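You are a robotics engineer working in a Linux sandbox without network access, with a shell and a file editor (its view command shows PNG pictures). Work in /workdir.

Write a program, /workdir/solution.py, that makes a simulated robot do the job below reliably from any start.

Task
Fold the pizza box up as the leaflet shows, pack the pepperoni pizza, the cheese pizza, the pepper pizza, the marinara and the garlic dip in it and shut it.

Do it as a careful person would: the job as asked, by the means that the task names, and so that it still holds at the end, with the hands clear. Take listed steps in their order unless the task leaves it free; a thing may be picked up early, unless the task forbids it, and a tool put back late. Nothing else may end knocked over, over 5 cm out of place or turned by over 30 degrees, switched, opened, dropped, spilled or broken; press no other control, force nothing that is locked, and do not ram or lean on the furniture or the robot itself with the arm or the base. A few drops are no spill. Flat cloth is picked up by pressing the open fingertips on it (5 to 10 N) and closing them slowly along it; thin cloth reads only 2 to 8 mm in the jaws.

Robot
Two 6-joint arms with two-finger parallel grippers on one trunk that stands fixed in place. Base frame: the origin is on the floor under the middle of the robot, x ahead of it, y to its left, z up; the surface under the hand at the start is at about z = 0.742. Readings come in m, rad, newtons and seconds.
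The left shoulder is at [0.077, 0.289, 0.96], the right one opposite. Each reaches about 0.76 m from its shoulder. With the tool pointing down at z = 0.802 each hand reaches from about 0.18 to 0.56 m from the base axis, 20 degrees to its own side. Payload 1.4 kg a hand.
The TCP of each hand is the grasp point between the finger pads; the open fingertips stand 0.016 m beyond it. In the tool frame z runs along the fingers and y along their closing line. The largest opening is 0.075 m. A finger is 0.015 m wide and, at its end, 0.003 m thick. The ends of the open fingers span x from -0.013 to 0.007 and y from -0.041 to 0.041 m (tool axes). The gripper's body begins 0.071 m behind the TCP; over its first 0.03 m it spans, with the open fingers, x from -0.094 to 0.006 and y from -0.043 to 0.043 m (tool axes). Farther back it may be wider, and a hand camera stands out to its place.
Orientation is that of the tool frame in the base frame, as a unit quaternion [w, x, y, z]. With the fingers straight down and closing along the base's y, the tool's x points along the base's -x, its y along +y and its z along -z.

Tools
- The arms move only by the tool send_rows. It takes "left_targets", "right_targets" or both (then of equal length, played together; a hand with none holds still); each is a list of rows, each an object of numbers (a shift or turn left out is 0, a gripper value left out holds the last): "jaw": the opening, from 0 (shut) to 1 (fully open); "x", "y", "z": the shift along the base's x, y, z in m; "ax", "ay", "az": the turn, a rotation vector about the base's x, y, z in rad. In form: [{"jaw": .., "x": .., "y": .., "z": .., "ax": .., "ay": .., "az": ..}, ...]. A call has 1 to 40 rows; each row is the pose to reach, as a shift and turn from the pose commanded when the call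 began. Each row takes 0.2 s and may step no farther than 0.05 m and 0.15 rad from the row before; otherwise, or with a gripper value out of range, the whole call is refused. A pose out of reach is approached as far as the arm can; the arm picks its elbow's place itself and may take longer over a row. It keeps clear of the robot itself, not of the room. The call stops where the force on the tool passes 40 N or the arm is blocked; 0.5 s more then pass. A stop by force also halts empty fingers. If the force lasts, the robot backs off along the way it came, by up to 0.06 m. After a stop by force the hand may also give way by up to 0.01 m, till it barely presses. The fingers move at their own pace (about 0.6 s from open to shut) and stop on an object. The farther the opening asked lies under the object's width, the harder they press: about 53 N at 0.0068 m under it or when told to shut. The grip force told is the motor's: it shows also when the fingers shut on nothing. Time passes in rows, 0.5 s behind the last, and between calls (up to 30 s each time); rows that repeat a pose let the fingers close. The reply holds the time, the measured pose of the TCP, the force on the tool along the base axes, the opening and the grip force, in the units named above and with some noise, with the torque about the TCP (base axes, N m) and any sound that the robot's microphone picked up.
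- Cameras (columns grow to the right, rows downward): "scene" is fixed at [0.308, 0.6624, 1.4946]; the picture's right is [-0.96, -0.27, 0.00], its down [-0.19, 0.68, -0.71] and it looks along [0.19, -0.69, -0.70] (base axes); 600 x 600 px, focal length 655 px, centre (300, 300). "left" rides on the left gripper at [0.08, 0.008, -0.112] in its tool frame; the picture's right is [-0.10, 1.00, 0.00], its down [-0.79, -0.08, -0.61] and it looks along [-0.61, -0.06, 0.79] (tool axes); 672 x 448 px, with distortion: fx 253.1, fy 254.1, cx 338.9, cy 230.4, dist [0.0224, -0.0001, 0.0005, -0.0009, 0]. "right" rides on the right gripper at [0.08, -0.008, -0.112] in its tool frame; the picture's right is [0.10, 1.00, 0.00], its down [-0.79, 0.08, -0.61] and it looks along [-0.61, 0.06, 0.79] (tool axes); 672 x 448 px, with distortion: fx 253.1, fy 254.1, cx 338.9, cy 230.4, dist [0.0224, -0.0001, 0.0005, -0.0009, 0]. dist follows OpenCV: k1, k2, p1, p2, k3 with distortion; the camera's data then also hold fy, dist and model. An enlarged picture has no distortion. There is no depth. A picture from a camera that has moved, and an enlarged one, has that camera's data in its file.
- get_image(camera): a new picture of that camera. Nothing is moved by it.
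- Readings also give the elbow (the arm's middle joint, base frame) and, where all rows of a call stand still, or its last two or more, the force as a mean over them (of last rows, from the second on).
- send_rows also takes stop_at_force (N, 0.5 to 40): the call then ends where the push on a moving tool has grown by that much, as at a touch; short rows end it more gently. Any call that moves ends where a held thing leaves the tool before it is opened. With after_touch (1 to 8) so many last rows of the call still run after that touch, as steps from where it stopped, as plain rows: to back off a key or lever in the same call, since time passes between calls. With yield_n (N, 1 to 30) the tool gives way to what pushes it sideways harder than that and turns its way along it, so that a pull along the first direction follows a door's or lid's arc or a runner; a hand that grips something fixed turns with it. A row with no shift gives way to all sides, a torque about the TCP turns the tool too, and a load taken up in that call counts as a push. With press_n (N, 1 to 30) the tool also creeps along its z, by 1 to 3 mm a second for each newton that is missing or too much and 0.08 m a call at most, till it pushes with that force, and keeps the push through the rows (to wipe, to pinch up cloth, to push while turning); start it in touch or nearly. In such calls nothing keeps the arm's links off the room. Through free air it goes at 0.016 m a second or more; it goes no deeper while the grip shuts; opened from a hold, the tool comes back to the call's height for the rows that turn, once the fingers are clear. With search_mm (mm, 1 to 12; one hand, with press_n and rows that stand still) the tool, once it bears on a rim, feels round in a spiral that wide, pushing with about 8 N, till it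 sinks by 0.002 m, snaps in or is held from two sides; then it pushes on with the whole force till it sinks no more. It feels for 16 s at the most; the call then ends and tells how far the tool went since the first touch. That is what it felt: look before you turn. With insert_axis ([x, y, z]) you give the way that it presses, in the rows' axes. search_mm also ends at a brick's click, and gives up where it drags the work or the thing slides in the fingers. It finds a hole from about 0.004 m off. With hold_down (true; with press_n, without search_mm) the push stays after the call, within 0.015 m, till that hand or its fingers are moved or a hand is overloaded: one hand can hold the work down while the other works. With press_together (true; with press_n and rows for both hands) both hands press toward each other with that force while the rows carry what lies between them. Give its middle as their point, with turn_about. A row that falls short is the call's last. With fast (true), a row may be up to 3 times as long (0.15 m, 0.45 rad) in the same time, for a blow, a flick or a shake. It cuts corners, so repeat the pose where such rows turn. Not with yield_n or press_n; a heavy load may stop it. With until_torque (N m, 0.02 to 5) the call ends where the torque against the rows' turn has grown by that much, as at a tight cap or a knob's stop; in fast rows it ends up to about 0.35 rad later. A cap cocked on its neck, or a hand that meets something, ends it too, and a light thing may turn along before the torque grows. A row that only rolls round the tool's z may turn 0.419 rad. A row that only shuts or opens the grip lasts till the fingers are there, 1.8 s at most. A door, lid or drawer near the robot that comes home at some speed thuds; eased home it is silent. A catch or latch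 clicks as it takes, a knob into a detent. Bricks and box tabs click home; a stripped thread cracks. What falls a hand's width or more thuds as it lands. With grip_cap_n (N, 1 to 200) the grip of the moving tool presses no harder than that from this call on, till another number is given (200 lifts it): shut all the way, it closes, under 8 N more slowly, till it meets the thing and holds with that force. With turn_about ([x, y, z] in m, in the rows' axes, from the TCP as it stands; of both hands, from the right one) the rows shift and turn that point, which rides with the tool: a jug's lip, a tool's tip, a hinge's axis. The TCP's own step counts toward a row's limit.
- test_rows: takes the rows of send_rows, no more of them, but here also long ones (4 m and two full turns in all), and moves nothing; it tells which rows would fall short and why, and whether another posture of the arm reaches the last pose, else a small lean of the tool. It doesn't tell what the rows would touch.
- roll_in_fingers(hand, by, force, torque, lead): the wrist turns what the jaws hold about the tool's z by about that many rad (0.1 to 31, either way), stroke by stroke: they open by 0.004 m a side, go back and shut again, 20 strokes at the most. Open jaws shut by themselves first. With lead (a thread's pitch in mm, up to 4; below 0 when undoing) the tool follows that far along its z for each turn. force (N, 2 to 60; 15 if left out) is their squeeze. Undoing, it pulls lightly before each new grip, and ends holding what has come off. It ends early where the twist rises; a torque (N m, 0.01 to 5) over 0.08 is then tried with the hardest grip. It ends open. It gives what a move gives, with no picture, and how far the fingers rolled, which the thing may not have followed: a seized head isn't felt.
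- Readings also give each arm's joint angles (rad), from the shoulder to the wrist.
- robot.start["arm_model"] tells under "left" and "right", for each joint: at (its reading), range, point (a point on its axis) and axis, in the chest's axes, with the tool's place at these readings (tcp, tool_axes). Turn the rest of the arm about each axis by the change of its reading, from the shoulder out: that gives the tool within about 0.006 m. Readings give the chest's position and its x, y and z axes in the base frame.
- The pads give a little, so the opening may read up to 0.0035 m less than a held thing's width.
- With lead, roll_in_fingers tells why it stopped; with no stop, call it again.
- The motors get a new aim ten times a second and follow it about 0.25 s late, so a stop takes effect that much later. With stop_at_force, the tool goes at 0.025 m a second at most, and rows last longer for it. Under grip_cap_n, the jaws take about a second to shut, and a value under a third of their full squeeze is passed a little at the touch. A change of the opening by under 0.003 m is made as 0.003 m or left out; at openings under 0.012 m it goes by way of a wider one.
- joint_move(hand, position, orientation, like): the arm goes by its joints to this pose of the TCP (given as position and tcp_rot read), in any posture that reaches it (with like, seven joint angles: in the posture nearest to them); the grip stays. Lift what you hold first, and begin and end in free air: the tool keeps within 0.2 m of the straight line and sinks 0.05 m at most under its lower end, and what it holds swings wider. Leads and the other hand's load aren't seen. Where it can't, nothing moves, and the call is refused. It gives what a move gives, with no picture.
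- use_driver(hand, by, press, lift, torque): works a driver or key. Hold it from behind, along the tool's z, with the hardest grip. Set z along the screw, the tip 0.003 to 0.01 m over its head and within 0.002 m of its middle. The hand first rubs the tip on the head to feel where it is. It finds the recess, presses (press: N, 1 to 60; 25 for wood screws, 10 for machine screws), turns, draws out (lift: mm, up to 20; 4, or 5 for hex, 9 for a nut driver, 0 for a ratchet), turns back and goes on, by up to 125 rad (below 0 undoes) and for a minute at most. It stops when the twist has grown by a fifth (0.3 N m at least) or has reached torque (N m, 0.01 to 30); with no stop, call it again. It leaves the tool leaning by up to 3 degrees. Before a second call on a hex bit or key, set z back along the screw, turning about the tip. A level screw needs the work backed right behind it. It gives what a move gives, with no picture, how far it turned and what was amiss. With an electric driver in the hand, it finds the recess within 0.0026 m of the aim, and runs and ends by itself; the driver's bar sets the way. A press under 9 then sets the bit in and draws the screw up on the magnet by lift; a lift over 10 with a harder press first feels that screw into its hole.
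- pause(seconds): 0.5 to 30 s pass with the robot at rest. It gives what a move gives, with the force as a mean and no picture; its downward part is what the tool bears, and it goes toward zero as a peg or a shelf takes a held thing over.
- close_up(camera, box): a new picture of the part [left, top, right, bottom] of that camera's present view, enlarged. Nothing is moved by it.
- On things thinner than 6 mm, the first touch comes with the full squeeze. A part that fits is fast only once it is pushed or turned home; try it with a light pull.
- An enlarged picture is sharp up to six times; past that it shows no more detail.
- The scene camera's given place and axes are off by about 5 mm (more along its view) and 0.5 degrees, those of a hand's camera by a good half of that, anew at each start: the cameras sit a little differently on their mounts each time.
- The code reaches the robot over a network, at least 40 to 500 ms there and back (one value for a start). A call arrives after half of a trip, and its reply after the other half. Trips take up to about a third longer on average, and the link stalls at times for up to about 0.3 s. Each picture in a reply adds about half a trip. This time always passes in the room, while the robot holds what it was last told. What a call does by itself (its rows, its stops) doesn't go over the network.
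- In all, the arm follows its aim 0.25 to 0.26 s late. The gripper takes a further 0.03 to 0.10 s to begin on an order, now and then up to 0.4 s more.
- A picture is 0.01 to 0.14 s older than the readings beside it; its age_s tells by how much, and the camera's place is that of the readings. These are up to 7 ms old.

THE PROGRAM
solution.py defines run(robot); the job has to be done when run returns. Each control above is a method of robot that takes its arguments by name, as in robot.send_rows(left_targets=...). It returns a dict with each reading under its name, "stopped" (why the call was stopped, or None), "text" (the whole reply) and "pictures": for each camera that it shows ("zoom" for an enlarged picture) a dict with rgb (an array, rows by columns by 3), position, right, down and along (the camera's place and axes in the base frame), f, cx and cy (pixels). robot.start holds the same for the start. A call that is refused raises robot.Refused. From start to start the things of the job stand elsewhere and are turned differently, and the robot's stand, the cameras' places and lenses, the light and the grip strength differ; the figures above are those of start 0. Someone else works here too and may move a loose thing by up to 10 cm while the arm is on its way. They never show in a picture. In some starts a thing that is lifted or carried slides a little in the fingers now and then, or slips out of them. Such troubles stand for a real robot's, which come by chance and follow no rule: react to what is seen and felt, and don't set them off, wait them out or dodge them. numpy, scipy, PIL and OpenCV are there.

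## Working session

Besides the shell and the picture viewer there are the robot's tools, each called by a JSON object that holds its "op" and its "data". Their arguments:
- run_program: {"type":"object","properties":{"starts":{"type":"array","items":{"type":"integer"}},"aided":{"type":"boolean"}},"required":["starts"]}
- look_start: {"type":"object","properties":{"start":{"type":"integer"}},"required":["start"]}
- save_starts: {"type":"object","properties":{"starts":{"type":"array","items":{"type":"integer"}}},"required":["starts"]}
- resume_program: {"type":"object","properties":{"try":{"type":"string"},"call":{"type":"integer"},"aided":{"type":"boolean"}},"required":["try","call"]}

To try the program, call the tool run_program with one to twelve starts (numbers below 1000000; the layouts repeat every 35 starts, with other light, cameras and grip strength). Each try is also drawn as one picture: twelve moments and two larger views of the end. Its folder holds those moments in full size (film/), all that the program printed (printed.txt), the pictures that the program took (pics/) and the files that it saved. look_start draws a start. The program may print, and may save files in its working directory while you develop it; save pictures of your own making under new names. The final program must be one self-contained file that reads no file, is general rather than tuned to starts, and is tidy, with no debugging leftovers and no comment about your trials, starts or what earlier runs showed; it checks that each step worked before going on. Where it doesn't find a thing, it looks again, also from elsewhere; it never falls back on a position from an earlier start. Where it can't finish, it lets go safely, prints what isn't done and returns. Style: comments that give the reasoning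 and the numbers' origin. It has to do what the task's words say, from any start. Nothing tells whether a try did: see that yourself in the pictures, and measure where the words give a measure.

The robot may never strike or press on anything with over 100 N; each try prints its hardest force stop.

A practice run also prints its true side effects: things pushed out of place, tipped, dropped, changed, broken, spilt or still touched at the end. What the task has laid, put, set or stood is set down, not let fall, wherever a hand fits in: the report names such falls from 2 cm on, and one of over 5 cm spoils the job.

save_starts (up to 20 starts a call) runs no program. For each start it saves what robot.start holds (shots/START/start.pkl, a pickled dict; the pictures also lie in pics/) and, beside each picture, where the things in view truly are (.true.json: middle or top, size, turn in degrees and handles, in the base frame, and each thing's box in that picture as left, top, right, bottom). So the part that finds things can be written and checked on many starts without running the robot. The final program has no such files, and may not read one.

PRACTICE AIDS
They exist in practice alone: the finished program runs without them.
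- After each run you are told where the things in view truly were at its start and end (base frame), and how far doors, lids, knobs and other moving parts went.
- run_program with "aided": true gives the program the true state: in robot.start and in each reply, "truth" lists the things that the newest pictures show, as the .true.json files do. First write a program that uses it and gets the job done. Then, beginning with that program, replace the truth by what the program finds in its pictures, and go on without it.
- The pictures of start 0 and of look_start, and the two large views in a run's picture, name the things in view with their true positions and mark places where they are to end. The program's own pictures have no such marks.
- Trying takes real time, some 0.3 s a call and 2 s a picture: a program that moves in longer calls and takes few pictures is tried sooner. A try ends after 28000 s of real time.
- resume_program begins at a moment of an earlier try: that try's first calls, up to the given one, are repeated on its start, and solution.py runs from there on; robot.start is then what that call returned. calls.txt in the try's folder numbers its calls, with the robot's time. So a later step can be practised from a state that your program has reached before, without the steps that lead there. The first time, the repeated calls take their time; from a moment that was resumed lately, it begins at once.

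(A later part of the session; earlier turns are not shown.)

```bash
cd /workdir && cat src/08_motion.py
```

```text
# ---------------------------------------------------------------------------------------------
# Moving. The joints are springs with friction, so the command has to lead the wanted path by
# the friction's dead band, and a push is made by leading it farther still.
# ---------------------------------------------------------------------------------------------

OPEN = 75.0
DOWN = np.diag([-1.0, 1.0, -1.0])    # fingers down, closing along y, camera toward the robot
DEAD_BAND = np.radians([0.26, 0.62, 0.56, 0.37, 0.3, 0.41])    # lag of each joint in free moves
STIFFNESS = np.array([80.0, 80, 80, 10, 10, 10])               # N m per rad
LONGEST_LEAD = np.radians(21)    # a joint that lags by 30 degrees counts as blocked
OTHER = {"left": "right", "right": "left"}
# Spots of the blank where one hand may pin it to the table while the other one works.
ON_BASE = mirrored([(-25, 35), (5, 30), (20, 35), (30, 35), (28, 18)])
ANYWHERE = mirrored([(-150, 70), (-105, 75), (0, 30), (105, 70), (170, 105), (235, 105)])

# One pose on a path: the tool's true pose, the opening, the fingertips' push (N) and twist (N m),
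# whether the jaws squeeze what holds them that far apart, and the crease angles that differ by then.
NO_PUSH = np.zeros(6)
Step = namedtuple("Step", "tool gap push squeeze folds", defaults=[NO_PUSH, False, {}])


def fingers_at(frame, point, rotation=np.eye(3), gap=0.0, push=(0, 0, 0), **more):
    """The step that has the middle of the fingertips at a point of a frame, turned from straight down."""
    return Step(frame @ pose(point, rotation @ DOWN) @ pose(-TIP), gap, np.r_[frame[:3, :3] @ push, 0, 0, 0], **more)


def leaning(bearing, lean):
    """The turn that swings the fingertips from straight down toward a bearing."""
    return rz(bearing) @ ry(-lean) @ rz(-bearing)


def drawn_back(step, distance):
    return step._replace(tool=step.tool @ pose((0, 0, -distance)), push=NO_PUSH)


def raised(step, height):
    return step._replace(tool=pose((0, 0, height)) @ step.tool, push=NO_PUSH)


def bearing_on(step, point, force):
    """The step with a push and twist that amount to this force at a point of what is held."""
    return step._replace(push=np.r_[force, np.cross(point - apply(step.tool, TIP), force) / 1000])


def blend(first, last, share):
    return last._replace(tool=between(first.tool, last.tool, share), gap=first.gap + share * (last.gap - first.gap),
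                         push=first.push + share * (last.push - first.push))


def rows_between(first, last, speed):
    """How many rows of 0.2 s it takes; a radian counts as 200 mm and a newton as 2 mm."""
    way = max(np.linalg.norm(last.tool[:3, 3] - first.tool[:3, 3]), abs(last.gap - first.gap) / 2,
              200 * np.linalg.norm(rotvec(last.tool[:3, :3] @ first.tool[:3, :3].T)),
              2 * np.linalg.norm(last.push - first.push))
    return max(1, int(np.ceil(way / min(0.2 * speed, 28))))


class Trouble(Exception):
    """A step of the job didn't work."""


class Arm:
    """Turns paths of the true tool into the rows of one hand."""

    def __init__(self, hand, belief):
        self.hand, self.belief, self.chain = hand, belief, belief.chains[hand]
        self.step = Step(belief.tool(hand), belief.gap(hand))
        self.take_over()

    def take_over(self):
        """Go on from where the arm is."""
        self.command = read_pose(self.belief.reading, self.hand)
        self.joints = self.belief.joints(self.hand)
        self.heading = np.zeros(6)    # from -1 to 1: the way that each joint last went
        self.step = self.step._replace(tool=self.belief.tool(self.hand), push=NO_PUSH)

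    def aimed(self):
        """The present step, with the tool where the newest calibration puts it."""
        return self.step._replace(tool=self.belief.tool_at(self.hand, self.joints), folds={})

    def advance(self, step):
        """The pose to command for the next step."""
        joints = self.belief.joints_for(self.hand, step.tool)
        self.heading = np.clip(self.heading + (joints - self.joints) / np.radians(0.15), -1, 1)
        self.joints, self.step = joints, step
        tool, points, axes = self.chain.forward(joints)
        torque = np.cross(axes, apply(tool, TIP) - points) @ step.push[:3] / 1000 + axes @ step.push[3:]
        lead = torque / STIFFNESS
        lead /= max(1, np.abs(lead).max() / LONGEST_LEAD)
        return self.chain.forward(self.chain.within(joints + self.heading * DEAD_BAND + lead))[0]

    def error(self):
        """From the joints to where they should be."""
        return self.joints - self.belief.joints(self.hand)

    def amend(self, share):
        """The robot doesn't tell its command, and changes it where a row falls short: infer it from the error."""
        self.command = self.chain.forward(self.chain.solve(self.command) - share * self.error())[0]

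    def lag(self):
        """From the fingertips to where they should be."""
        return apply(self.step.tool, TIP) - apply(self.belief.tool(self.hand), TIP)

    def push_for(self, shift):
        """The push that bends the arm by this much at the fingertips."""
        tool, points, axes = self.chain.forward(self.joints)
        levers = np.cross(axes, apply(tool, TIP) - points)
        return np.linalg.solve(levers.T / STIFFNESS @ levers / 1000 + 0.5 * np.eye(3), shift)

    def rows(self, steps):
        origin, rows = self.command, []
        for step in steps:
            target = self.advance(step)
            size = max(np.linalg.norm(target[:3, 3] - self.command[:3, 3]) / 49,    # a row's limits
                       np.linalg.norm(rotvec(target[:3, :3] @ self.command[:3, :3].T)) / 0.148)
            self.command = between(self.command, target, 1 / max(size, 1))
            values = np.r_[(self.command[:3, 3] - origin[:3, 3]) / 1000, rotvec(self.command[:3, :3] @ origin[:3, :3].T),
                           0 if step.squeeze else np.clip(step.gap / OPEN, 0, 1)]
            rows.append(dict(zip(("x", "y", "z", "ax", "ay", "az", "jaw"), values.tolist())))
        return rows


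class Planner:
    """Rates the paths of one hand by the room that they leave."""

    # The robot refuses to bring a hand nearer to its trunk than this.
    TRUNK = staticmethod(distance_to([(np.eye(4), block((-200, -450, 0), (168, 450, 868)))]
                                     + [(pose((60, y, 0)), block((-85, -85, 0), (85, 85, 1020))) for y in (300, -300)]))

    def __init__(self, cell, hand, touching=(), other_joints=(None,)):
        self.belief, self.hand, self.chain = cell.belief, hand, cell.belief.chains[hand]
        self.other = distance_to([part for joints in other_joints for part in self.belief.arm_solids(OTHER[hand], joints)])
        self.clutter = distance_to(cell.clutter)
        self.apart = np.array([name not in touching for name in PANELS])
        self.boxes, self.postures = {}, {}

    def joints(self, step):
        key = step.tool.tobytes()
        if key not in self.postures:
            self.postures[key] = self.belief.joints_for(self.hand, step.tool)
        return self.postures[key]

    def card(self, folds):
        """The distance to the panels that are not to be touched, and the points of their edges."""
        key = tuple((name, np.asarray(value).tobytes()) for name, value in folds.items())
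        if key not in self.boxes:
            solids = itertools.compress(zip(self.belief.panels(folds).values(), PANEL_SOLIDS), self.apart)
            self.boxes[key] = distance_to(list(solids)), self.belief.edges(folds)[self.apart[EDGE_PANEL]]
        return self.boxes[key]

    def cost(self, step, wanted=5.0):
        """0 where there is room on all sides; it grows with the square of what is lacking."""
        joints = self.joints(step)
        local = hand_points(step.gap)
        points = apply(step.tool, local)
        _, _, elbow, wrist, motor, _ = self.chain.forward(joints)[1]
        links = np.r_[np.linspace(elbow, wrist, 6), [motor]]
        robot = min(self.TRUNK(points), self.TRUNK(links) - 45, self.other(points) - 15, self.other(links) - 60)
        to_panels, edges = self.card(step.folds)
        card = min(to_panels(points), to_panels(links) - 38, distance_to(hand_solids(step.tool, step.gap))(edges))
        table = points[local[:, 2] < -10, 2].min() - self.belief["box"][2]
        shortfalls = (wanted - card, wanted - table, (15 - robot) / 5, 3 * (2 - robot), (wanted - self.clutter(points)) / 4)
        return np.sum(np.maximum(shortfalls, 0) ** 2)

    def rating(self, dislike, make, wanted, gather):
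        """Ever sharper lower bounds of a path's cost: the joints' room comes first, as it is quickly told."""
        steps, room, worst = sum(make(), []), np.inf, 0
        for step in (steps[0], *steps[:0:-1]):
            room = min(room, self.chain.room(self.joints(step)))
            cost = dislike + max(8 - room, 0) ** 2 / 4 if room > 1.5 else np.inf
            yield cost
        for step in steps:
            worst = gather((worst, self.cost(step, wanted)))
            yield cost + worst

    def best(self, options, wanted=5.0, gather=max, limit=np.inf):
        """Of (dislike, function that makes a path's parts), the least sum of dislike and cost, and that function."""
        queue = sorted((dislike, number, make, self.rating(dislike, make, wanted, gather))
                       for number, (dislike, make) in enumerate(options))
        while queue and queue[0][0] < limit:
            bound, number, make, rating = heapq.heappop(queue)
            higher = next((cost for cost in rating if cost > bound), None)
            if higher is None:
                return bound, make
            heapq.heappush(queue, (higher, number, make, rating))
        return np.inf, None


def just(*parts):
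    """The function that makes a path of these parts."""
    return lambda: parts


class Cell:
    """The robot with what it knows of the table."""

    TABLE_GUESS = 742.0    # from the task; the true height is found by the cameras
    TOO_TIGHT = 100.0      # the cost of a path that cuts 5 mm into the card

    def __init__(self, robot):
        self.robot = robot
        self.belief = Belief(robot.start, {hand: Chain(robot.start, hand) for hand in HANDS})
        self.belief.state[self.belief.part["box"][:3]] = 380, 0, self.TABLE_GUESS    # the middle of the arms' reach
        self.arms = {hand: Arm(hand, self.belief) for hand in HANDS}
        self.scene = View("scene", robot.start["pictures"]["scene"])
        self.clicks, self.last_moved = 0, None
        self.lane = None    # the blank's first pose: the strip of table along it is known to be clear

    @property
    def clutter(self):
        """Beside the lane lie other things, none taller than the box's walls."""
        return [(self.lane, block((-300, y, -50), (500, y + 500, height))) for y, height in ((165, 30), (-655, 50))]

    def call(self, control, **arguments):
        reply = self.belief.reading = getattr(self.robot, control)(**arguments)
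        self.clicks += " ".join(re.findall(r"heard:.*", reply["text"])).count("click")
        return reply

    def move(self, hand, steps, speed=120, rest=0, **options):
        """Take a hand through a list of steps at about this speed (mm/s), then rest so many rows."""
        arm, fine, self.last_moved = self.arms[hand], [], hand
        for first, last in zip([arm.aimed(), *steps], steps):
            count = rows_between(first, last, speed)
            fine += [blend(first, last, (row + 1) / count) for row in range(count)]
        fine += fine[-1:] * rest
        if min(arm.chain.room(self.belief.joints_for(hand, step.tool)) for step in fine) < -3:
            raise Trouble(f"a path is out of the {hand} arm's reach")
        while fine:
            rows = arm.rows(fine[:40])
            reply = self.call("send_rows", **{hand + "_targets": rows}, **options)
            done = len(rows)
            if reply["stopped"]:
                arm.take_over()
                row = re.search(r"row (\d+)", reply["stopped"])
                # Card that turns between the jaws lets them close, which the robot takes for a loss.
                if not (row and "left the tool" in reply["stopped"]):
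                    raise Trouble(reply["stopped"])
                done = max(1, int(row[1]))
            elif f"row {done}:" in reply["text"]:
                arm.amend(1)
            fine = fine[done:]

    def settle(self, hand, steps, speed=60):
        """Go to each of these steps in free air as exactly as the joints' friction allows."""
        arm = self.arms[hand]
        for step in steps:
            self.move(hand, [step], speed, rest=1)
            for _ in range(4):
                askew = rotvec(step.tool[:3, :3] @ self.belief.tool(hand)[:3, :3].T)
                if np.linalg.norm(arm.lag()) < 2.5 and np.linalg.norm(askew) < np.radians(0.7):
                    break
                arm.amend(0.6)
                self.move(hand, [step], rest=1)

    def work(self, hand, steps, stride=6, most=12, **options):
        """Go through steps against an unknown resistance, adding the push that the lag calls for."""
        arm, extra = self.arms[hand], np.zeros(6)
        for first, last in zip([arm.aimed(), *steps], steps):
            count = int(np.ceil(np.linalg.norm(last.tool[:3, 3] - first.tool[:3, 3]) / stride + 0.1))
            for row in range(count):
                step = blend(first, last, (row + 1) / count)
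                for _ in range(3):
                    self.move(hand, [step._replace(push=step.push + extra)], speed=50, **options)
                    extra[:3] += 0.7 * arm.push_for(arm.lag())
                    extra *= most / max(np.linalg.norm(extra), most)
                    if np.linalg.norm(arm.lag()) < 4:
                        break
            show(self,hand,f'work {arm.step.push[:3]}')    # DEV

    def go(self, hand, goal):
        """Take a hand through free air, along its joints, leaning the arm back as far as is needed."""
        arm, belief = self.arms[hand], self.belief
        first, last = arm.joints, belief.joints_for(hand, goal.tool)

        def way(lift, spread):
            swerve = np.radians([-spread, -lift, 0, 0, 0, 0])
            corners = [first, first + swerve * (0, 1, 1, 1, 1, 1), (first + last) / 2 + swerve,
                       last + swerve * (0, 1, 1, 1, 1, 1), last]
            path = [joints for a, b in zip(corners, corners[1:])
                    for joints in np.linspace(a, b, 1 + int(np.ceil(np.linalg.norm((b - a) * (2, 2, 2, 1, 1, 1)) / 0.1)))[1:]]
            return [[goal._replace(tool=belief.tool_at(hand, joints), folds={}) for joints in path[:-1]] + [goal]]

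        options = [(0.1 * (lift + spread), partial(way, lift, spread)) for lift in (0, 6, 12, 20, 30, 42) for spread in (0, 20)]
        _, make = Planner(self, hand).best(options, wanted=15, gather=sum)
        if make is None:
            raise Trouble(f"the {hand} arm finds no way")
        self.move(hand, make()[0][::-3][::-1], rest=1)
        arm.amend(1 if np.abs(arm.error()).max() > np.radians(1) else 0.3)

    def parking(self, hand):
        side = 1 if hand == "left" else -1
        return fingers_at(np.eye(4), (330, side * 380, self.TABLE_GUESS + 170), ry(-15), gap=40)

    def lift_off(self, hand):
        step = self.arms[hand].aimed()
        self.move(hand, [raised(step, 0), raised(step, 65)], speed=70)

    def park(self, hand):
        step, goal = self.arms[hand].aimed(), self.parking(hand)
        if step.push.any():    # it holds the box for the other hand, which came last and goes first
            self.park(OTHER[hand])
            self.lift_off(hand)
        if np.linalg.norm(step.tool[:3, 3] - goal.tool[:3, 3]) > 40:
            self.go(hand, goal)

    def let_go(self):
        """After trouble: ease off, open up and back away, the holding hand last."""
        for hand in sorted(HANDS, key=lambda hand: hand != self.last_moved):
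            self.arms[hand].take_over()
            step = self.arms[hand].aimed()
            if apply(step.tool, TIP)[2] < self.belief["box"][2] + 120:
                step = step._replace(gap=min(self.belief.gap(hand) + 25 * step.squeeze, OPEN), squeeze=False)
                with contextlib.suppress(Trouble):
                    self.move(hand, [step, drawn_back(step, 60)], speed=50)

    def hold_path(self, spot, bearing, lean, heading, work):
        """Shut fingers pin this spot of the box to the table, while the other hand takes the steps of its work."""
        step = fingers_at(self.belief.box, spot, rz(bearing) @ ry(-lean) @ rz(heading), push=(0, 0, -20))
        height = apply(self.belief.box, spot)[2] + CARD / 2 - apply(step.tool, hand_points(0))[:, 2].min()
        step = step._replace(tool=raised(step, height).tool)
        return [raised(step, 65)], [raised(step, 0), step], [step._replace(folds=other.folds) for other in work]

    def choose_hold(self, hand, spots, parts, limit):
        """The cost and the best way to pin the box down, clear of the other hand's path."""
        belief, work = self.belief, [step for part in parts for step in part[::-4]]
        frames = panel_poses(belief.angles)
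        level = [name for name, frame in frames.items()
                 if np.abs(apply(frame, [(x, y, 0) for x, y in PANELS[name][3]])[:, 2]).max() < 6]
        spots = [apply(frames[name], (*spot, 0)) for spot in spots for name in level if outside(name, np.array(spot)) < 0]
        options = [(lean / 20, partial(self.hold_path, spot, bearing, lean, heading, work)) for spot, bearing, lean, heading
                   in itertools.product(spots, range(-150, 151, 30), (15, 30, 45, 58), range(-180, 180, 45))]
        planner = Planner(self, hand, level, [belief.joints_for(OTHER[hand], step.tool) for step in work])
        return planner.best(options, 10, limit=limit)

    def choose(self, options, touching=(), hands=HANDS, held=(), limit=TOO_TIGHT):
        """The cost, hand and path that are best, the other hand being parked or holding the box down.

        The options are in one list for both hands or in a list for each.
        """
        best = np.inf, None, None, None
        for hand in hands:
            parked = self.belief.joints_for(OTHER[hand], self.parking(OTHER[hand]).tool)
            cost, make = Planner(self, hand, touching, [parked]).best(options[hand] if hand in options else options, limit=limit)
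            more, hold = self.choose_hold(OTHER[hand], held, make(), limit - cost) if held and make else (0, None)
            if cost + more < limit:
                limit, best = cost + more, (cost + more, hand, make, hold)
        return best

    def reach_for(self, options, touching=(), hands=HANDS, held=()):
        """Go to the start of the best path and look. Gives the hand and the function that makes the path."""
        unmoved = False
        for _ in range(4):
            cost, hand, make, hold = self.choose(options, touching, hands, held)
            if make is None:
                raise Trouble("no arm can get there")
            note('chose',hand,f'{cost:.1f}',make.func.__name__,brief(make.args[1:]),hold and hold.args[0])    # DEV
            place, other = self.belief["box"][:2], OTHER[hand]
            self.park(hand if hold else other)
            there = not hold or self.arrive(other, hold()[0][0], place, unmoved)
            if hold and there:
                self.move(other, hold()[1], speed=50)
            if there and self.arrive(hand, make()[0][0], place, unmoved):
                return hand, make
            self.belief.box_may_slide(8)
            self.inspect(hand)
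            unmoved = np.linalg.norm(self.belief["box"][:2] - place) < 8
        raise Trouble("the box doesn't stay in its place")

    def arrive(self, hand, step, place, if_unseen):
        """Go to a step near the box, and tell whether the box is still in its place."""
        self.go(hand, step)
        self.belief.box_may_slide(2)
        if not self.belief.see_box(self.picture(hand), 0.6):
            return if_unseen
        return np.linalg.norm(self.belief["box"][:2] - place) < 8

    def check_pinch(self, hand):
        if not 1 < self.belief.gap(hand) < 9:
            raise Trouble(f"the {hand} hand has missed the card")

    def wait(self, seconds):
        while seconds > 0:
            self.call("pause", seconds=float(np.clip(seconds, 0.5, 30)))
            seconds -= 30

    def picture(self, camera):
        return View(camera, self.robot.get_image(camera=camera)["pictures"][camera])

    def close_up(self, point, radius):
        """The scene camera's enlarged picture of a ball round a point."""
        scene = self.scene
        local = apply(inverse(scene.stated), point)
        half = min(scene.focal[0] * radius / local[2], scene.size[0] / 2)
        middle = np.clip(scene.project(local), half, scene.size - half)
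        box = [int(value) for value in (*(middle - half), *(middle + half))]
        return View("scene", self.robot.close_up(camera="scene", box=box)["pictures"]["zoom"])

    def view_of(self, hand, point, distance, heading):
        """A hand camera's picture of a point, from as steeply above as the arm allows."""
        # The point is to show in the half of the picture that the gripper leaves free.
        camera, sight, options = (80, 0, -112), ry(-24)[:, 2], []
        for twist, bearing, lean in itertools.product(range(-90, 91, 30), range(-180, 180, 45), (5, 18, 32, 48)):
            rotation = leaning(bearing, lean) @ rz(twist) @ DOWN
            step = Step(pose(point - rotation @ (distance * sight + camera), rotation), OPEN)
            options.append((6 * np.arccos(-rotation[2] @ sight) + abs(twist - heading) / 20, just([step])))
        _, make = Planner(self, hand).best(options, wanted=20)
        if make is None:
            raise Trouble(f"the {hand} hand finds no place to look from")
        self.go(hand, make()[0][0])
        return self.picture(hand)

    def inspect(self, hand):
        """Look at the box from one place after another, till all its creases are known."""
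        belief = self.belief
        self.park(OTHER[hand])
        for _ in range(2):
            seen = False
            for heading in (90, 0, -60, 40):
                points = belief.edges({})
                view = self.view_of(hand, (points.min(0) + points.max(0)) / 2, 290, heading)
                seen |= belief.see_box(view) or not seen and find_box(belief, view)
                if seen and not belief.vague():
                    break
            if seen:
                return
            self.park(hand)
            find_box(belief, self.picture("scene"))
        raise Trouble("the box isn't to be found")

    def tip(self, hand, finger=0):
        """Where a fingertip is in the box's frame."""
        tip = TIP + (0, finger * self.belief.gap(hand) / 2, 0)
        return apply(inverse(self.belief.box) @ self.belief.tool(hand), tip)
```

```bash
cd /workdir && cat src/09_fold.py src/11_lid.py
```

```text
# ---------------------------------------------------------------------------------------------
# Moving the box about by a side wall. The wrists bend little, so each part of the job needs the
# box at its own distance.
# ---------------------------------------------------------------------------------------------

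Grip = namedtuple("Grip", "along radius slant flip depth skew")


def pinch_step(belief, name, grip, folds, skew=0.0, spare=0.0):
    """The hand on a panel, with the creases at these angles.

    The fingers cross the panel's edge at (along, radius) of its crease's frame and reach that
    depth over it, slanted in its plane from square to the crease. With a skew the panel stands
    across the jaws: its edge on the outer pad, and the inner fingertip on its face.
    """
    frame = (belief.panel(name, folds) @ crease_frame(name, grip.along)
             @ pose((0, grip.radius, -CARD / 2), rx(skew - 90) @ ry(grip.slant)))
    gap = grip.depth * cos(grip.slant) * np.tan(np.radians(skew)) + CARD / cos(skew)
    return fingers_at(frame, (0, -gap / 2, -grip.depth), rz(grip.flip), min(gap + spare, OPEN),
                      squeeze=not spare, folds=folds)


def spaced(first, last, spacing=15):
    return np.linspace(first, last, 2 + int(abs(last - first) / spacing))


def carry_path(belief, wall, grip, stages):
    """Hold the box by a wall and take it through these poses and crease angles."""
    around = pinch_step(belief, wall, grip, {}, spare=20)
    held = [pinch_step(belief, wall, grip, stage) for stage in [{}, *stages]]
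    free = pinch_step(belief, wall, grip, stages[-1], spare=20)
    return [drawn_back(around, grip.depth + 20), around], held, [free, drawn_back(free, grip.depth + 20)]


def take_wall(cell, options):
    """Pinch a side wall. Gives the hand and the rest of the best of these carrying paths."""
    hand, make = cell.reach_for(options, touching=HANDS)
    near, held, leave = make()
    cell.move(hand, near, speed=60)
    cell.move(hand, held[:1], rest=4, grip_cap_n=50)
    cell.check_pinch(hand)
    return hand, held[1:], leave


def slide_path(belief, wall, grip, goal):
    return carry_path(belief, wall, grip, [{"box": between(belief.box, goal, share)} for share in (0.5, 1)])


def slide_options(belief, goal):
    """The hand grips toward the back, where the middle of the box's weight lies."""
    return [(abs(along - 40) / 30 + abs(slant) / 15, partial(slide_path, belief, wall, Grip(s * along, WALL, slant, flip, 23, 0), goal))
            for (wall, s), along, slant, flip in itertools.product(zip(HANDS, (1, -1)), (0, -35, 35), (0, -15, 15, -30, 30), (0, 180))
            if belief[wall] > 60]


def slide_box(cell, goal):
    hand, held, leave = take_wall(cell, slide_options(cell.belief, goal))
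    cell.move(hand, held, speed=80)
    cell.work(hand, held[-1:], most=4)
    cell.move(hand, leave, speed=80)
    cell.belief.put_box(goal)
    cell.belief.box_may_slide(6)
    cell.inspect(hand)


def in_lane(cell, x, yaw=None, left=0):
    """A pose of the box on its first line or to the left of it, with its middle this far ahead of the robot."""
    place = cell.lane @ pose(((x - cell.lane[0, 3]) / cell.lane[0, 0], left, 0))
    return pose((*place[:2, 3], cell.belief["box"][2]), place[:3, :3] if yaw is None else rz(yaw))


def make_room(cell, places, rate, leeway=40):
    """Slide the box to the place that a task rates best. The first is preferred, and so is staying within its leeway."""
    belief, here = cell.belief, cell.belief.box
    least, best = np.inf, here
    for place in [here, *places]:
        cost = 10 * np.linalg.norm(place[:2, 3] - places[0][:2, 3]) / leeway + 10 * (place is not here)
        if cost < least:
            belief.put_box(place)
            cost += rate(limit=min(least - cost, cell.TOO_TIGHT))[0]
            belief.put_box(here)
        if cost < least and place is not here:
            cost += cell.choose(slide_options(belief, place), HANDS)[0]
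        if cost < least:
            least, best = cost, place
    if best is not here:
        slide_box(cell, best)


def approach(cell, distance, leeway, *task, **more):
    """Bring the box to about this distance, or to wherever a task has room, and reach for it."""
    places = [in_lane(cell, distance + share * leeway) for share in (0, -0.5, 0.5, -1, 1, 1.5)]
    make_room(cell, places, partial(cell.choose, *task, **more), leeway)
    return cell.reach_for(*task, **more)


# ---------------------------------------------------------------------------------------------
# Folding. A crease takes about 0.15 N m. Pushed with a fingertip, that bends the soft arm by
# centimetres; turned in a pinch, by a degree. So flaps are pinched wherever the wrist allows.
# ---------------------------------------------------------------------------------------------

KEPT = 0.6       # the share of a bend that a crease keeps ...
SETTING = 30     # ... when it has been held for so many seconds
FARTHEST = 155   # a crease bends no farther
ENOUGH_TO_PINCH = 23    # a flatter flap gives the jaws too little lever to stand it up


def prise_path(belief, name, tilt, along, lean, flip, dip):
    """One fingertip pins the blank, the other pad catches a flap's edge, and the hand tips over.

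    The outer tip first dips to the table, which is a card's thickness or 2.3 degrees lower. Card slips at
    0.4 of its load, so the arm pushes inward to share the squeeze between the pinning tip and the table.
    """
    frame, width = belief.box @ crease_frame(name, along), width_of(name)
    gap, spare, force = OPEN - 1, 5, 28
    pin = np.array([0, spare + width - gap, CARD / 2 + 5.5 * sin(abs(lean))])

    def step(angle, span, down=0, inward=0):
        step = fingers_at(frame, pin + rx(angle) @ (0, span / 2, 0), rx(angle) @ ry(lean) @ rz(flip), span)
        return bearing_on(step, apply(frame, pin + (0, 12 * (angle < 0), 0)), frame[:3, :3] @ (0, -inward, -down))

    def gripping(angle, inward):
        span = -pin[1] * cos(angle) + np.sqrt(width ** 2 - (pin[1] * sin(angle)) ** 2)
        return step(angle, span, force, inward)._replace(gap=span - 18)

    over, free = step(-dip, gap), step(tilt, gap)
    lift = [gripping(share * tilt, 6.5 - 2 * share) for share in (0, 0.5, 1)]
    return ([raised(over, 25), raised(over, 8)], [over, step(-dip, gap, force)], [gripping(-dip, 8.5)], lift,
            [step(tilt, gap, force), free, raised(free, 25)])


def prise(cell, name, places, distance, dip):
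    """Bend a flap that lies flat far enough for a finger to get at its edge. Each stroke gains on the last."""
    belief = cell.belief
    options = [(abs(along) / 30 + abs(lean), partial(prise_path, belief, name, 27, along, lean, flip, dip))
               for along, lean, flip in itertools.product(places, (0, -12, 12), (0, 180))]
    hand, make = approach(cell, *distance, options, touching=(name, PANELS[name][0]))
    near, down, catch, lift, leave = make()
    cell.settle(hand, near[1:])
    for stroke in range(2):
        cell.move(hand, down[stroke:], speed=50)
        cell.move(hand, catch, rest=2, grip_cap_n=19)
        cell.move(hand, lift, speed=70)
        cell.wait(SETTING)
        show(cell,hand,'lifted')    # DEV
        cell.move(hand, leave[:1], speed=20, rest=2)
    cell.move(hand, leave[1:], speed=80)
    belief.box_may_slide(8)
    belief.assume(name, 28, 10)
    cell.inspect(hand)


def fold_path(belief, name, grip, farthest, others, weight_at=None):
    """Turn a panel in a pinch while other creases go to their angles, and keep a point of the box pressed down."""
    first, final = belief[name], KEPT * farthest

    def step(angle, share, skew=0.0):
        folds = {other: belief[other] + share * (goal - belief[other]) for other, goal in others.items()}
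        step = pinch_step(belief, name, grip, {**folds, name: angle}, skew)
        return step if weight_at is None or skew else bearing_on(step, apply(belief.box, weight_at), (0, 0, -4))

    around = pinch_step(belief, name, grip, {}, grip.skew, 18 + 10 * sin(grip.slant) ** 2)
    shut = pinch_step(belief, name, grip, {}, grip.skew)
    upright = [step(first + grip.skew - skew, 0, skew) for skew in spaced(grip.skew, 0)[1:]]
    angles = spaced(first + grip.skew, farthest)[1:]
    over = [step(angle, number / len(angles)) for number, angle in enumerate(angles, 1)]
    last = max(final, first + grip.skew)
    back = [step(angle, 1) for angle in spaced(farthest, last)[1:]]
    free = pinch_step(belief, name, grip, {**others, name: final}, last - final, 30)
    return ([drawn_back(around, grip.depth + 20), around], [shut] + upright, over,
            back + [raised(back[-1], 0), free, drawn_back(free, grip.depth + 20)])


def fold(cell, name, hand, make, grip_force):
    """Pinch a flap, bend it beyond its place and hold it while the crease sets."""
    belief = cell.belief
    near, upright, over, leave = make()
    cell.settle(hand, near)
    cell.move(hand, upright[:1], rest=2, grip_cap_n=25)
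    cell.move(hand, upright[1:], speed=50, rest=2)
    cell.check_pinch(hand)
    cell.move(hand, over, speed=90, grip_cap_n=grip_force)
    show(cell,hand,'over')    # DEV
    cell.wait(SETTING)
    cell.move(hand, leave, speed=90)
    belief.box_may_slide(6)
    for crease, angle in leave[-1].folds.items():
        belief.assume(crease, angle, 10 if carries(name, crease) or crease in belief.row_of(name) else 3)
    cell.inspect(hand)


def fold_flap(cell, name, farthest, attempt):
    """Fold a side wall or one of the lid's flaps, which has to lie well within reach for that."""
    belief, width = cell.belief, width_of(name)
    ends = far_edge(name)[:, 0]
    places = np.unique(np.clip((0, -25, 25, -50, 50), ends.min() + 6, ends.max() - 6))
    distance = (400, 80) if name in HANDS else (252, 20)
    if belief[name] < ENOUGH_TO_PINCH:
        # The wrist's true tilt is uncertain by a degree, so each attempt tries another.
        prise(cell, name, places, distance, (3.3 if name == "lip" else 4.1) + (0, -0.9, 0.9)[attempt % 3])
    if belief[name] < ENOUGH_TO_PINCH:
        return
    ears = {ear: -22 for ear in CREASES if PANELS[ear][0] == name}    # they meet the blank and bend back
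    options = []
    for along, slant, flip, lean, less, short in itertools.product(
            places, (0, -12, 12, -20, 20, -28, 28), (0, 180), (0, 8, -8, 16), (0, 3, 6), (0, 6)):
        depth = max(min(width * sin(belief[name]) - 2, 20) - less, 10)
        grip = Grip(along, width, slant, flip, depth, max(0, 90 - lean - belief[name]))
        if grip.skew <= 90 - ENOUGH_TO_PINCH:
            options.append((abs(along) / 30 + abs(slant) / 8 + abs(lean) / 8 + less + 2 * short,
                            partial(fold_path, belief, name, grip, farthest - short, ears)))
    fold(cell, name, *approach(cell, *distance, options, [name]), 40)


def fold_ear(cell, name, farthest, attempt):
    """Turn an ear in by its upper edge; where the wrist can't turn that far, a part of the way."""
    belief, wall = cell.belief, PANELS[name][0]
    up = np.sign(crease_frame(name)[1, 0] * crease_frame(name)[1, 3])    # the way along the crease to the top edge
    options = [(abs(slant) / 8 + less / 3 + (radius - 40) / 4 + skew / 3,
                partial(fold_path, belief, name, Grip(up * 22, radius, up * 90 + slant, flip, depth, skew),
                        min(farthest + 3 * attempt, FARTHEST + 3) - less, {wall: 88}, crease_frame(wall)[:3, 3]))
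               for (radius, depth), slant, flip, skew, less
               in itertools.product(((40, 23), (49, 21)), (0, -15, 15), (0, 180), (0, 12, 22), (0, 8, 25, 45, 60, 75, 88))
               if KEPT * (farthest - less) > belief[name] + 12 or less == 0]
    fold(cell, name, *approach(cell, 400, 60, options, [name], held=ANYWHERE), 45)


def tipped(box, crease, angle):
    """The box's pose when it is tipped over one of the base's creases."""
    frame = crease_frame(crease)
    return box @ about(frame[:3, 3], -np.radians(angle) * frame[:3, 0])


def tip_path(belief, wall, grip, crease, farthest):
    first, final = belief[crease], 0.5 * farthest
    stages = [{"box": tipped(belief.box, crease, angle), crease: max(angle, first)} for angle in spaced(0, farthest)[1:]]
    stages += [{"box": tipped(belief.box, crease, angle), crease: max(angle, final)} for angle in spaced(farthest, 0)[1:]]
    return carry_path(belief, wall, grip, stages)


def tip_box(cell, crease, farthest, distance, hold):
    """Tip the box by a side wall, so that the table bends the panels beyond a crease."""
    belief = cell.belief
    options = [(abs(along) / 30 + abs(slant) / 15 + less,
                partial(tip_path, belief, wall, Grip(along, WALL, slant, flip, 28, 0), crease, farthest - less))
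               for wall, along, slant, flip, less in itertools.product(HANDS, (0, -35, 35), (0, -15, 15, -30, 30, -48, 48), (0, 180), (0, 10, 20))]
    make_room(cell, [in_lane(cell, distance + more) for more in (0, -30, 30)], partial(cell.choose, options, HANDS))
    hand, held, leave = take_wall(cell, options)
    cell.move(hand, held[:len(held) // 2], speed=80)
    show(cell,hand,'tipped');snap(cell,r=250)    # DEV
    cell.wait(hold)
    cell.move(hand, held[len(held) // 2:] + leave, speed=80)
    belief.box_may_slide(8)
    for name in belief.row_of(crease):
        belief.loosen(name, 3)
    belief.assume(crease, leave[-1].folds[crease], 10)
    cell.inspect(hand)




# ---------------------------------------------------------------------------------------------
# The lid. It takes about 1 N, and so does sliding the box, so the other hand always holds against.
# ---------------------------------------------------------------------------------------------

def lid_step(belief, side, rotation, radius, back, lid, force=0.0, spare=0.0):
    """Shut fingers that reach in from one side and touch the lid's outer face, so far from its crease."""
    folds = {"back": back, "lid": lid}
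    panel = belief.panel("lid", folds)
    frame = pose(apply(panel, (HALF_X + WALL + radius, side * 60, 0)), belief.box[:3, :3])
    step = fingers_at(frame, (0, 0, 0), rotation, folds=folds)
    points = apply(inverse(panel) @ step.tool, hand_points(0))
    depth = points[side * points[:, 1] < HALF_Y, 2].max() + CARD / 2 + spare
    return step._replace(tool=pose(-depth * panel[:3, 2]) @ step.tool, push=np.r_[force * panel[:3, 2], 0, 0, 0])


def side_options(belief, path):
    return {hand: [(abs(lean - 55) / 5 + abs(ahead) / 10, partial(path, belief, side, leaning(side * (ahead - 90), lean)))
                   for lean, ahead in itertools.product((45, 55, 62), (0, 15, -20))]
            for hand, side in zip(HANDS, (1, -1))}


def raise_path(belief, side, rotation):
    """The finger comes down to the lid's crease as soon as there is room, so that the back wall's crease takes the bend."""
    def step(back, **more):
        return lid_step(belief, side, rotation, np.clip(62 / sin(max(back, 5)) - WALL, 0, 125), back, belief["lid"], **more)

    under, free = step(belief["back"], spare=12), step(50, spare=12)
    up = [step(back, force=2) for back in spaced(belief["back"], 90)]
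    return [drawn_back(under, 55), under], up, [step(75), step(60), free, drawn_back(free, 55)]


def raise_lid(cell):
    belief = cell.belief
    hand, make = approach(cell, 340, 50, side_options(belief, raise_path), ("back", "lid", "left flap", "right flap"), held=ON_BASE)
    near, up, leave = make()
    cell.move(hand, near, speed=60)
    cell.work(hand, up, stride=12, most=8)
    cell.wait(SETTING)
    snap(cell,r=250)    # DEV
    cell.move(hand, leave, speed=70)
    belief.box_may_slide(4)
    belief.assume("back", 48, 10)
    belief.loosen("lid", 3)
    cell.inspect(hand)


def side_hold_path(belief, side, ahead, lean):
    """The slanted edges of the shut fingers lie across the top of a side wall."""
    point = apply(belief.box, (-40, side * HALF_Y, WALL))
    rotation = belief.box[:3, :3] @ rz(side * (ahead - 90)) @ ry(-lean) @ rz(180) @ DOWN
    step = Step(pose(point, rotation) @ pose((16, 0, -4)), 0)
    return [raised(step, 50), raised(step, 5)], [bearing_on(step, point, belief.box[:3, :3] @ (0, -side, -15))]


def backstop_path(belief, side, lean, heading):
    """Shut fingers that stand on the table right behind the back wall, opposite the hand that tucks the lip in."""
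    y = side * (45 + WALL * np.tan(np.radians(lean)))
    step = fingers_at(belief.box, (0, y, 0), rx(side * lean) @ rz(heading), folds={"back": 88, "lid": 52})
    points = apply(inverse(belief.box) @ step.tool, hand_points(0))
    lowest = points[:, 2].min()
    shift = HALF_X + 5 - points[points[:, 2] < lowest + WALL + 3, 0].min(), 0, -CARD / 2 - lowest
    step = step._replace(tool=pose(belief.box[:3, :3] @ shift) @ step.tool)
    away = step._replace(tool=pose(12 * belief.box[:3, 0]) @ step.tool)
    return [raised(away, 75), raised(away, 10), raised(step, 5)], [bearing_on(step, apply(step.tool, TIP), (0, 0, -14))]


def shut_path(belief, side, lean, ahead):
    """The open jaws reach in from one side: the rear fingertip pushes the lid, the front one catches and tucks the lip."""
    def step(back, lid, radius, gap=OPEN - 1, roll=0, tuck=0.0, spare=0.0):
        folds = {"back": back, "lid": lid}
        panel = belief.panel("lid", folds)
        frame = pose(apply(panel, (HALF_X + WALL + radius, side * 58, 0)), belief.box[:3, :3] @ ry(-roll) @ rz(side * ahead))
        step = fingers_at(frame, (-gap / 2, 0, 0), rz(-side * 90) @ ry(-lean), gap, folds=folds)
        points = apply(step.tool, hand_points(gap))
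        points = apply(inverse(panel), points[apply(inverse(frame), points)[:, 0] > -1])
        depth = points[(side * points[:, 1] < HALF_Y) & (points[:, 0] < 272), 2].max() + CARD / 2 + spare
        return step._replace(tool=pose(-depth * panel[:3, 2]) @ step.tool,
                             push=np.r_[(not spare) * panel[:3, 2] + tuck * belief.box[:3, 0], 0, 0, 0])

    back, lid = belief["back"], belief["lid"]
    behind = step(back, lid, 115, spare=8)
    swing = [step(*angles, 117) for angles in ((back, lid), (70, lid + 5), (88, 25)) if sum(angles) >= back + lid]
    # The lip has to pass the inner wall while the lid is still 20 degrees open.
    tuck = [step(87, 61, 100, 68, 12, 0.5), step(87, 69, 80, 65, 10, 2), step(87, 80, 80, 64, 9, 2)]
    press = [step(87, 81, 80, roll=4), step(87, 95, 100, roll=-8)]
    return [drawn_back(behind, 55), behind], swing + [step(88, 52, 120, 68, 10)], tuck, press


def plan_shutting(cell, limit=Cell.TOO_TIGHT):
    """The cost, the hand that pushes, and what makes its path and the other hand's two."""
    belief, plans = cell.belief, [(np.inf, None, None, None, None)]
    for hand, side in zip(HANDS, (1, -1)):
        def beside(steps, touching, options):
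            planner = Planner(cell, OTHER[hand], touching, [belief.joints_for(hand, step.tool) for step in steps])
            return planner.best(options, limit=limit)

        cost, _, push, _ = cell.choose([(abs(ahead) / 5 + abs(lean - 46) / 5, partial(shut_path, belief, side, lean, ahead))
                                        for lean, ahead in itertools.product((36, 42, 50), (0, 12, -12))], ("lid", "lip"), [hand])
        if push:
            _, swing, tuck, press = push()
            more, hold = beside(swing, [OTHER[hand]], [(ahead / 15 + (40 - lean) / 4, partial(side_hold_path, belief, -side, ahead, lean))
                                                       for ahead, lean in itertools.product((0, 15, 30), (33, 40))])
            most, stop = beside(swing[-1:] + tuck + press, ("back", "lid", "left back ear", "right back ear", "base"),
                                [(lean / 15 + abs(abs(heading) - 90) / 10, partial(backstop_path, belief, side, lean, heading))
                                 for lean, heading in itertools.product((10, 20, 30, 38), (90, -90, 70, -70, 110, -110))])
            plans.append((cost + more + most, hand, push, hold, stop))
    return min(plans, key=lambda plan: plan[0])


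def shut_lid(cell, attempt):
    belief = cell.belief
    make_room(cell, [in_lane(cell, x, yaw) for x in (360, 330, 390) for yaw in (0, 20, -20)], partial(plan_shutting, cell), 60)
    cost, hand, push, hold, stop = plan_shutting(cell)
    note('shut',cost,hand,[brief(m.args[1:]) for m in (push,hold,stop) if m])    # DEV
    if cost > cell.TOO_TIGHT:
        raise Trouble("the arms have no room to shut the lid")
    other, place = OTHER[hand], belief["box"][:2]
    cell.park(hand)
    if not cell.arrive(other, hold()[0][0], place, True):
        raise Trouble("the box has moved")
    (over, on), (near, swing, tuck, press), (behind, down) = hold(), push(), stop()
    cell.move(other, over + on, speed=50, rest=2)
    cell.go(hand, near[0])
    cell.move(hand, near, speed=60)
    cell.work(hand, swing, stride=30, most=3)
    for name, angle in swing[-1].folds.items():
        belief.assume(name, angle, 3)
    cell.move(other, [over[1], drawn_back(over[1], 80)], speed=50)
    cell.go(other, behind[0])
    snap(cell,cam=other)    # DEV
    cell.move(other, behind + down, speed=50, rest=2)
    show(cell,other,'stop');snap(cell,cam=hand);mark(cell,'swung')    # DEV
    for s in tuck+press: cell.work(hand, [s], stride=12, most=3);snap(cell,cam=hand)    # DEV
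    cell.wait(2 * SETTING)
    cell.move(hand, [raised(press[-1], 12)], speed=10)
    snap(cell,cam=hand)    # DEV
    cell.move(other, behind[::-1], speed=50)
    cell.move(hand, [drawn_back(raised(press[-1], 12), 90)], speed=60)
    snap(cell,cam=hand)    # DEV
    belief.box_may_slide(8)
    belief.assume("back", 86, 2)
    belief.assume("lid", 93, 3)
    belief.assume("lip", 86, 3)
    cell.inspect(hand)
```

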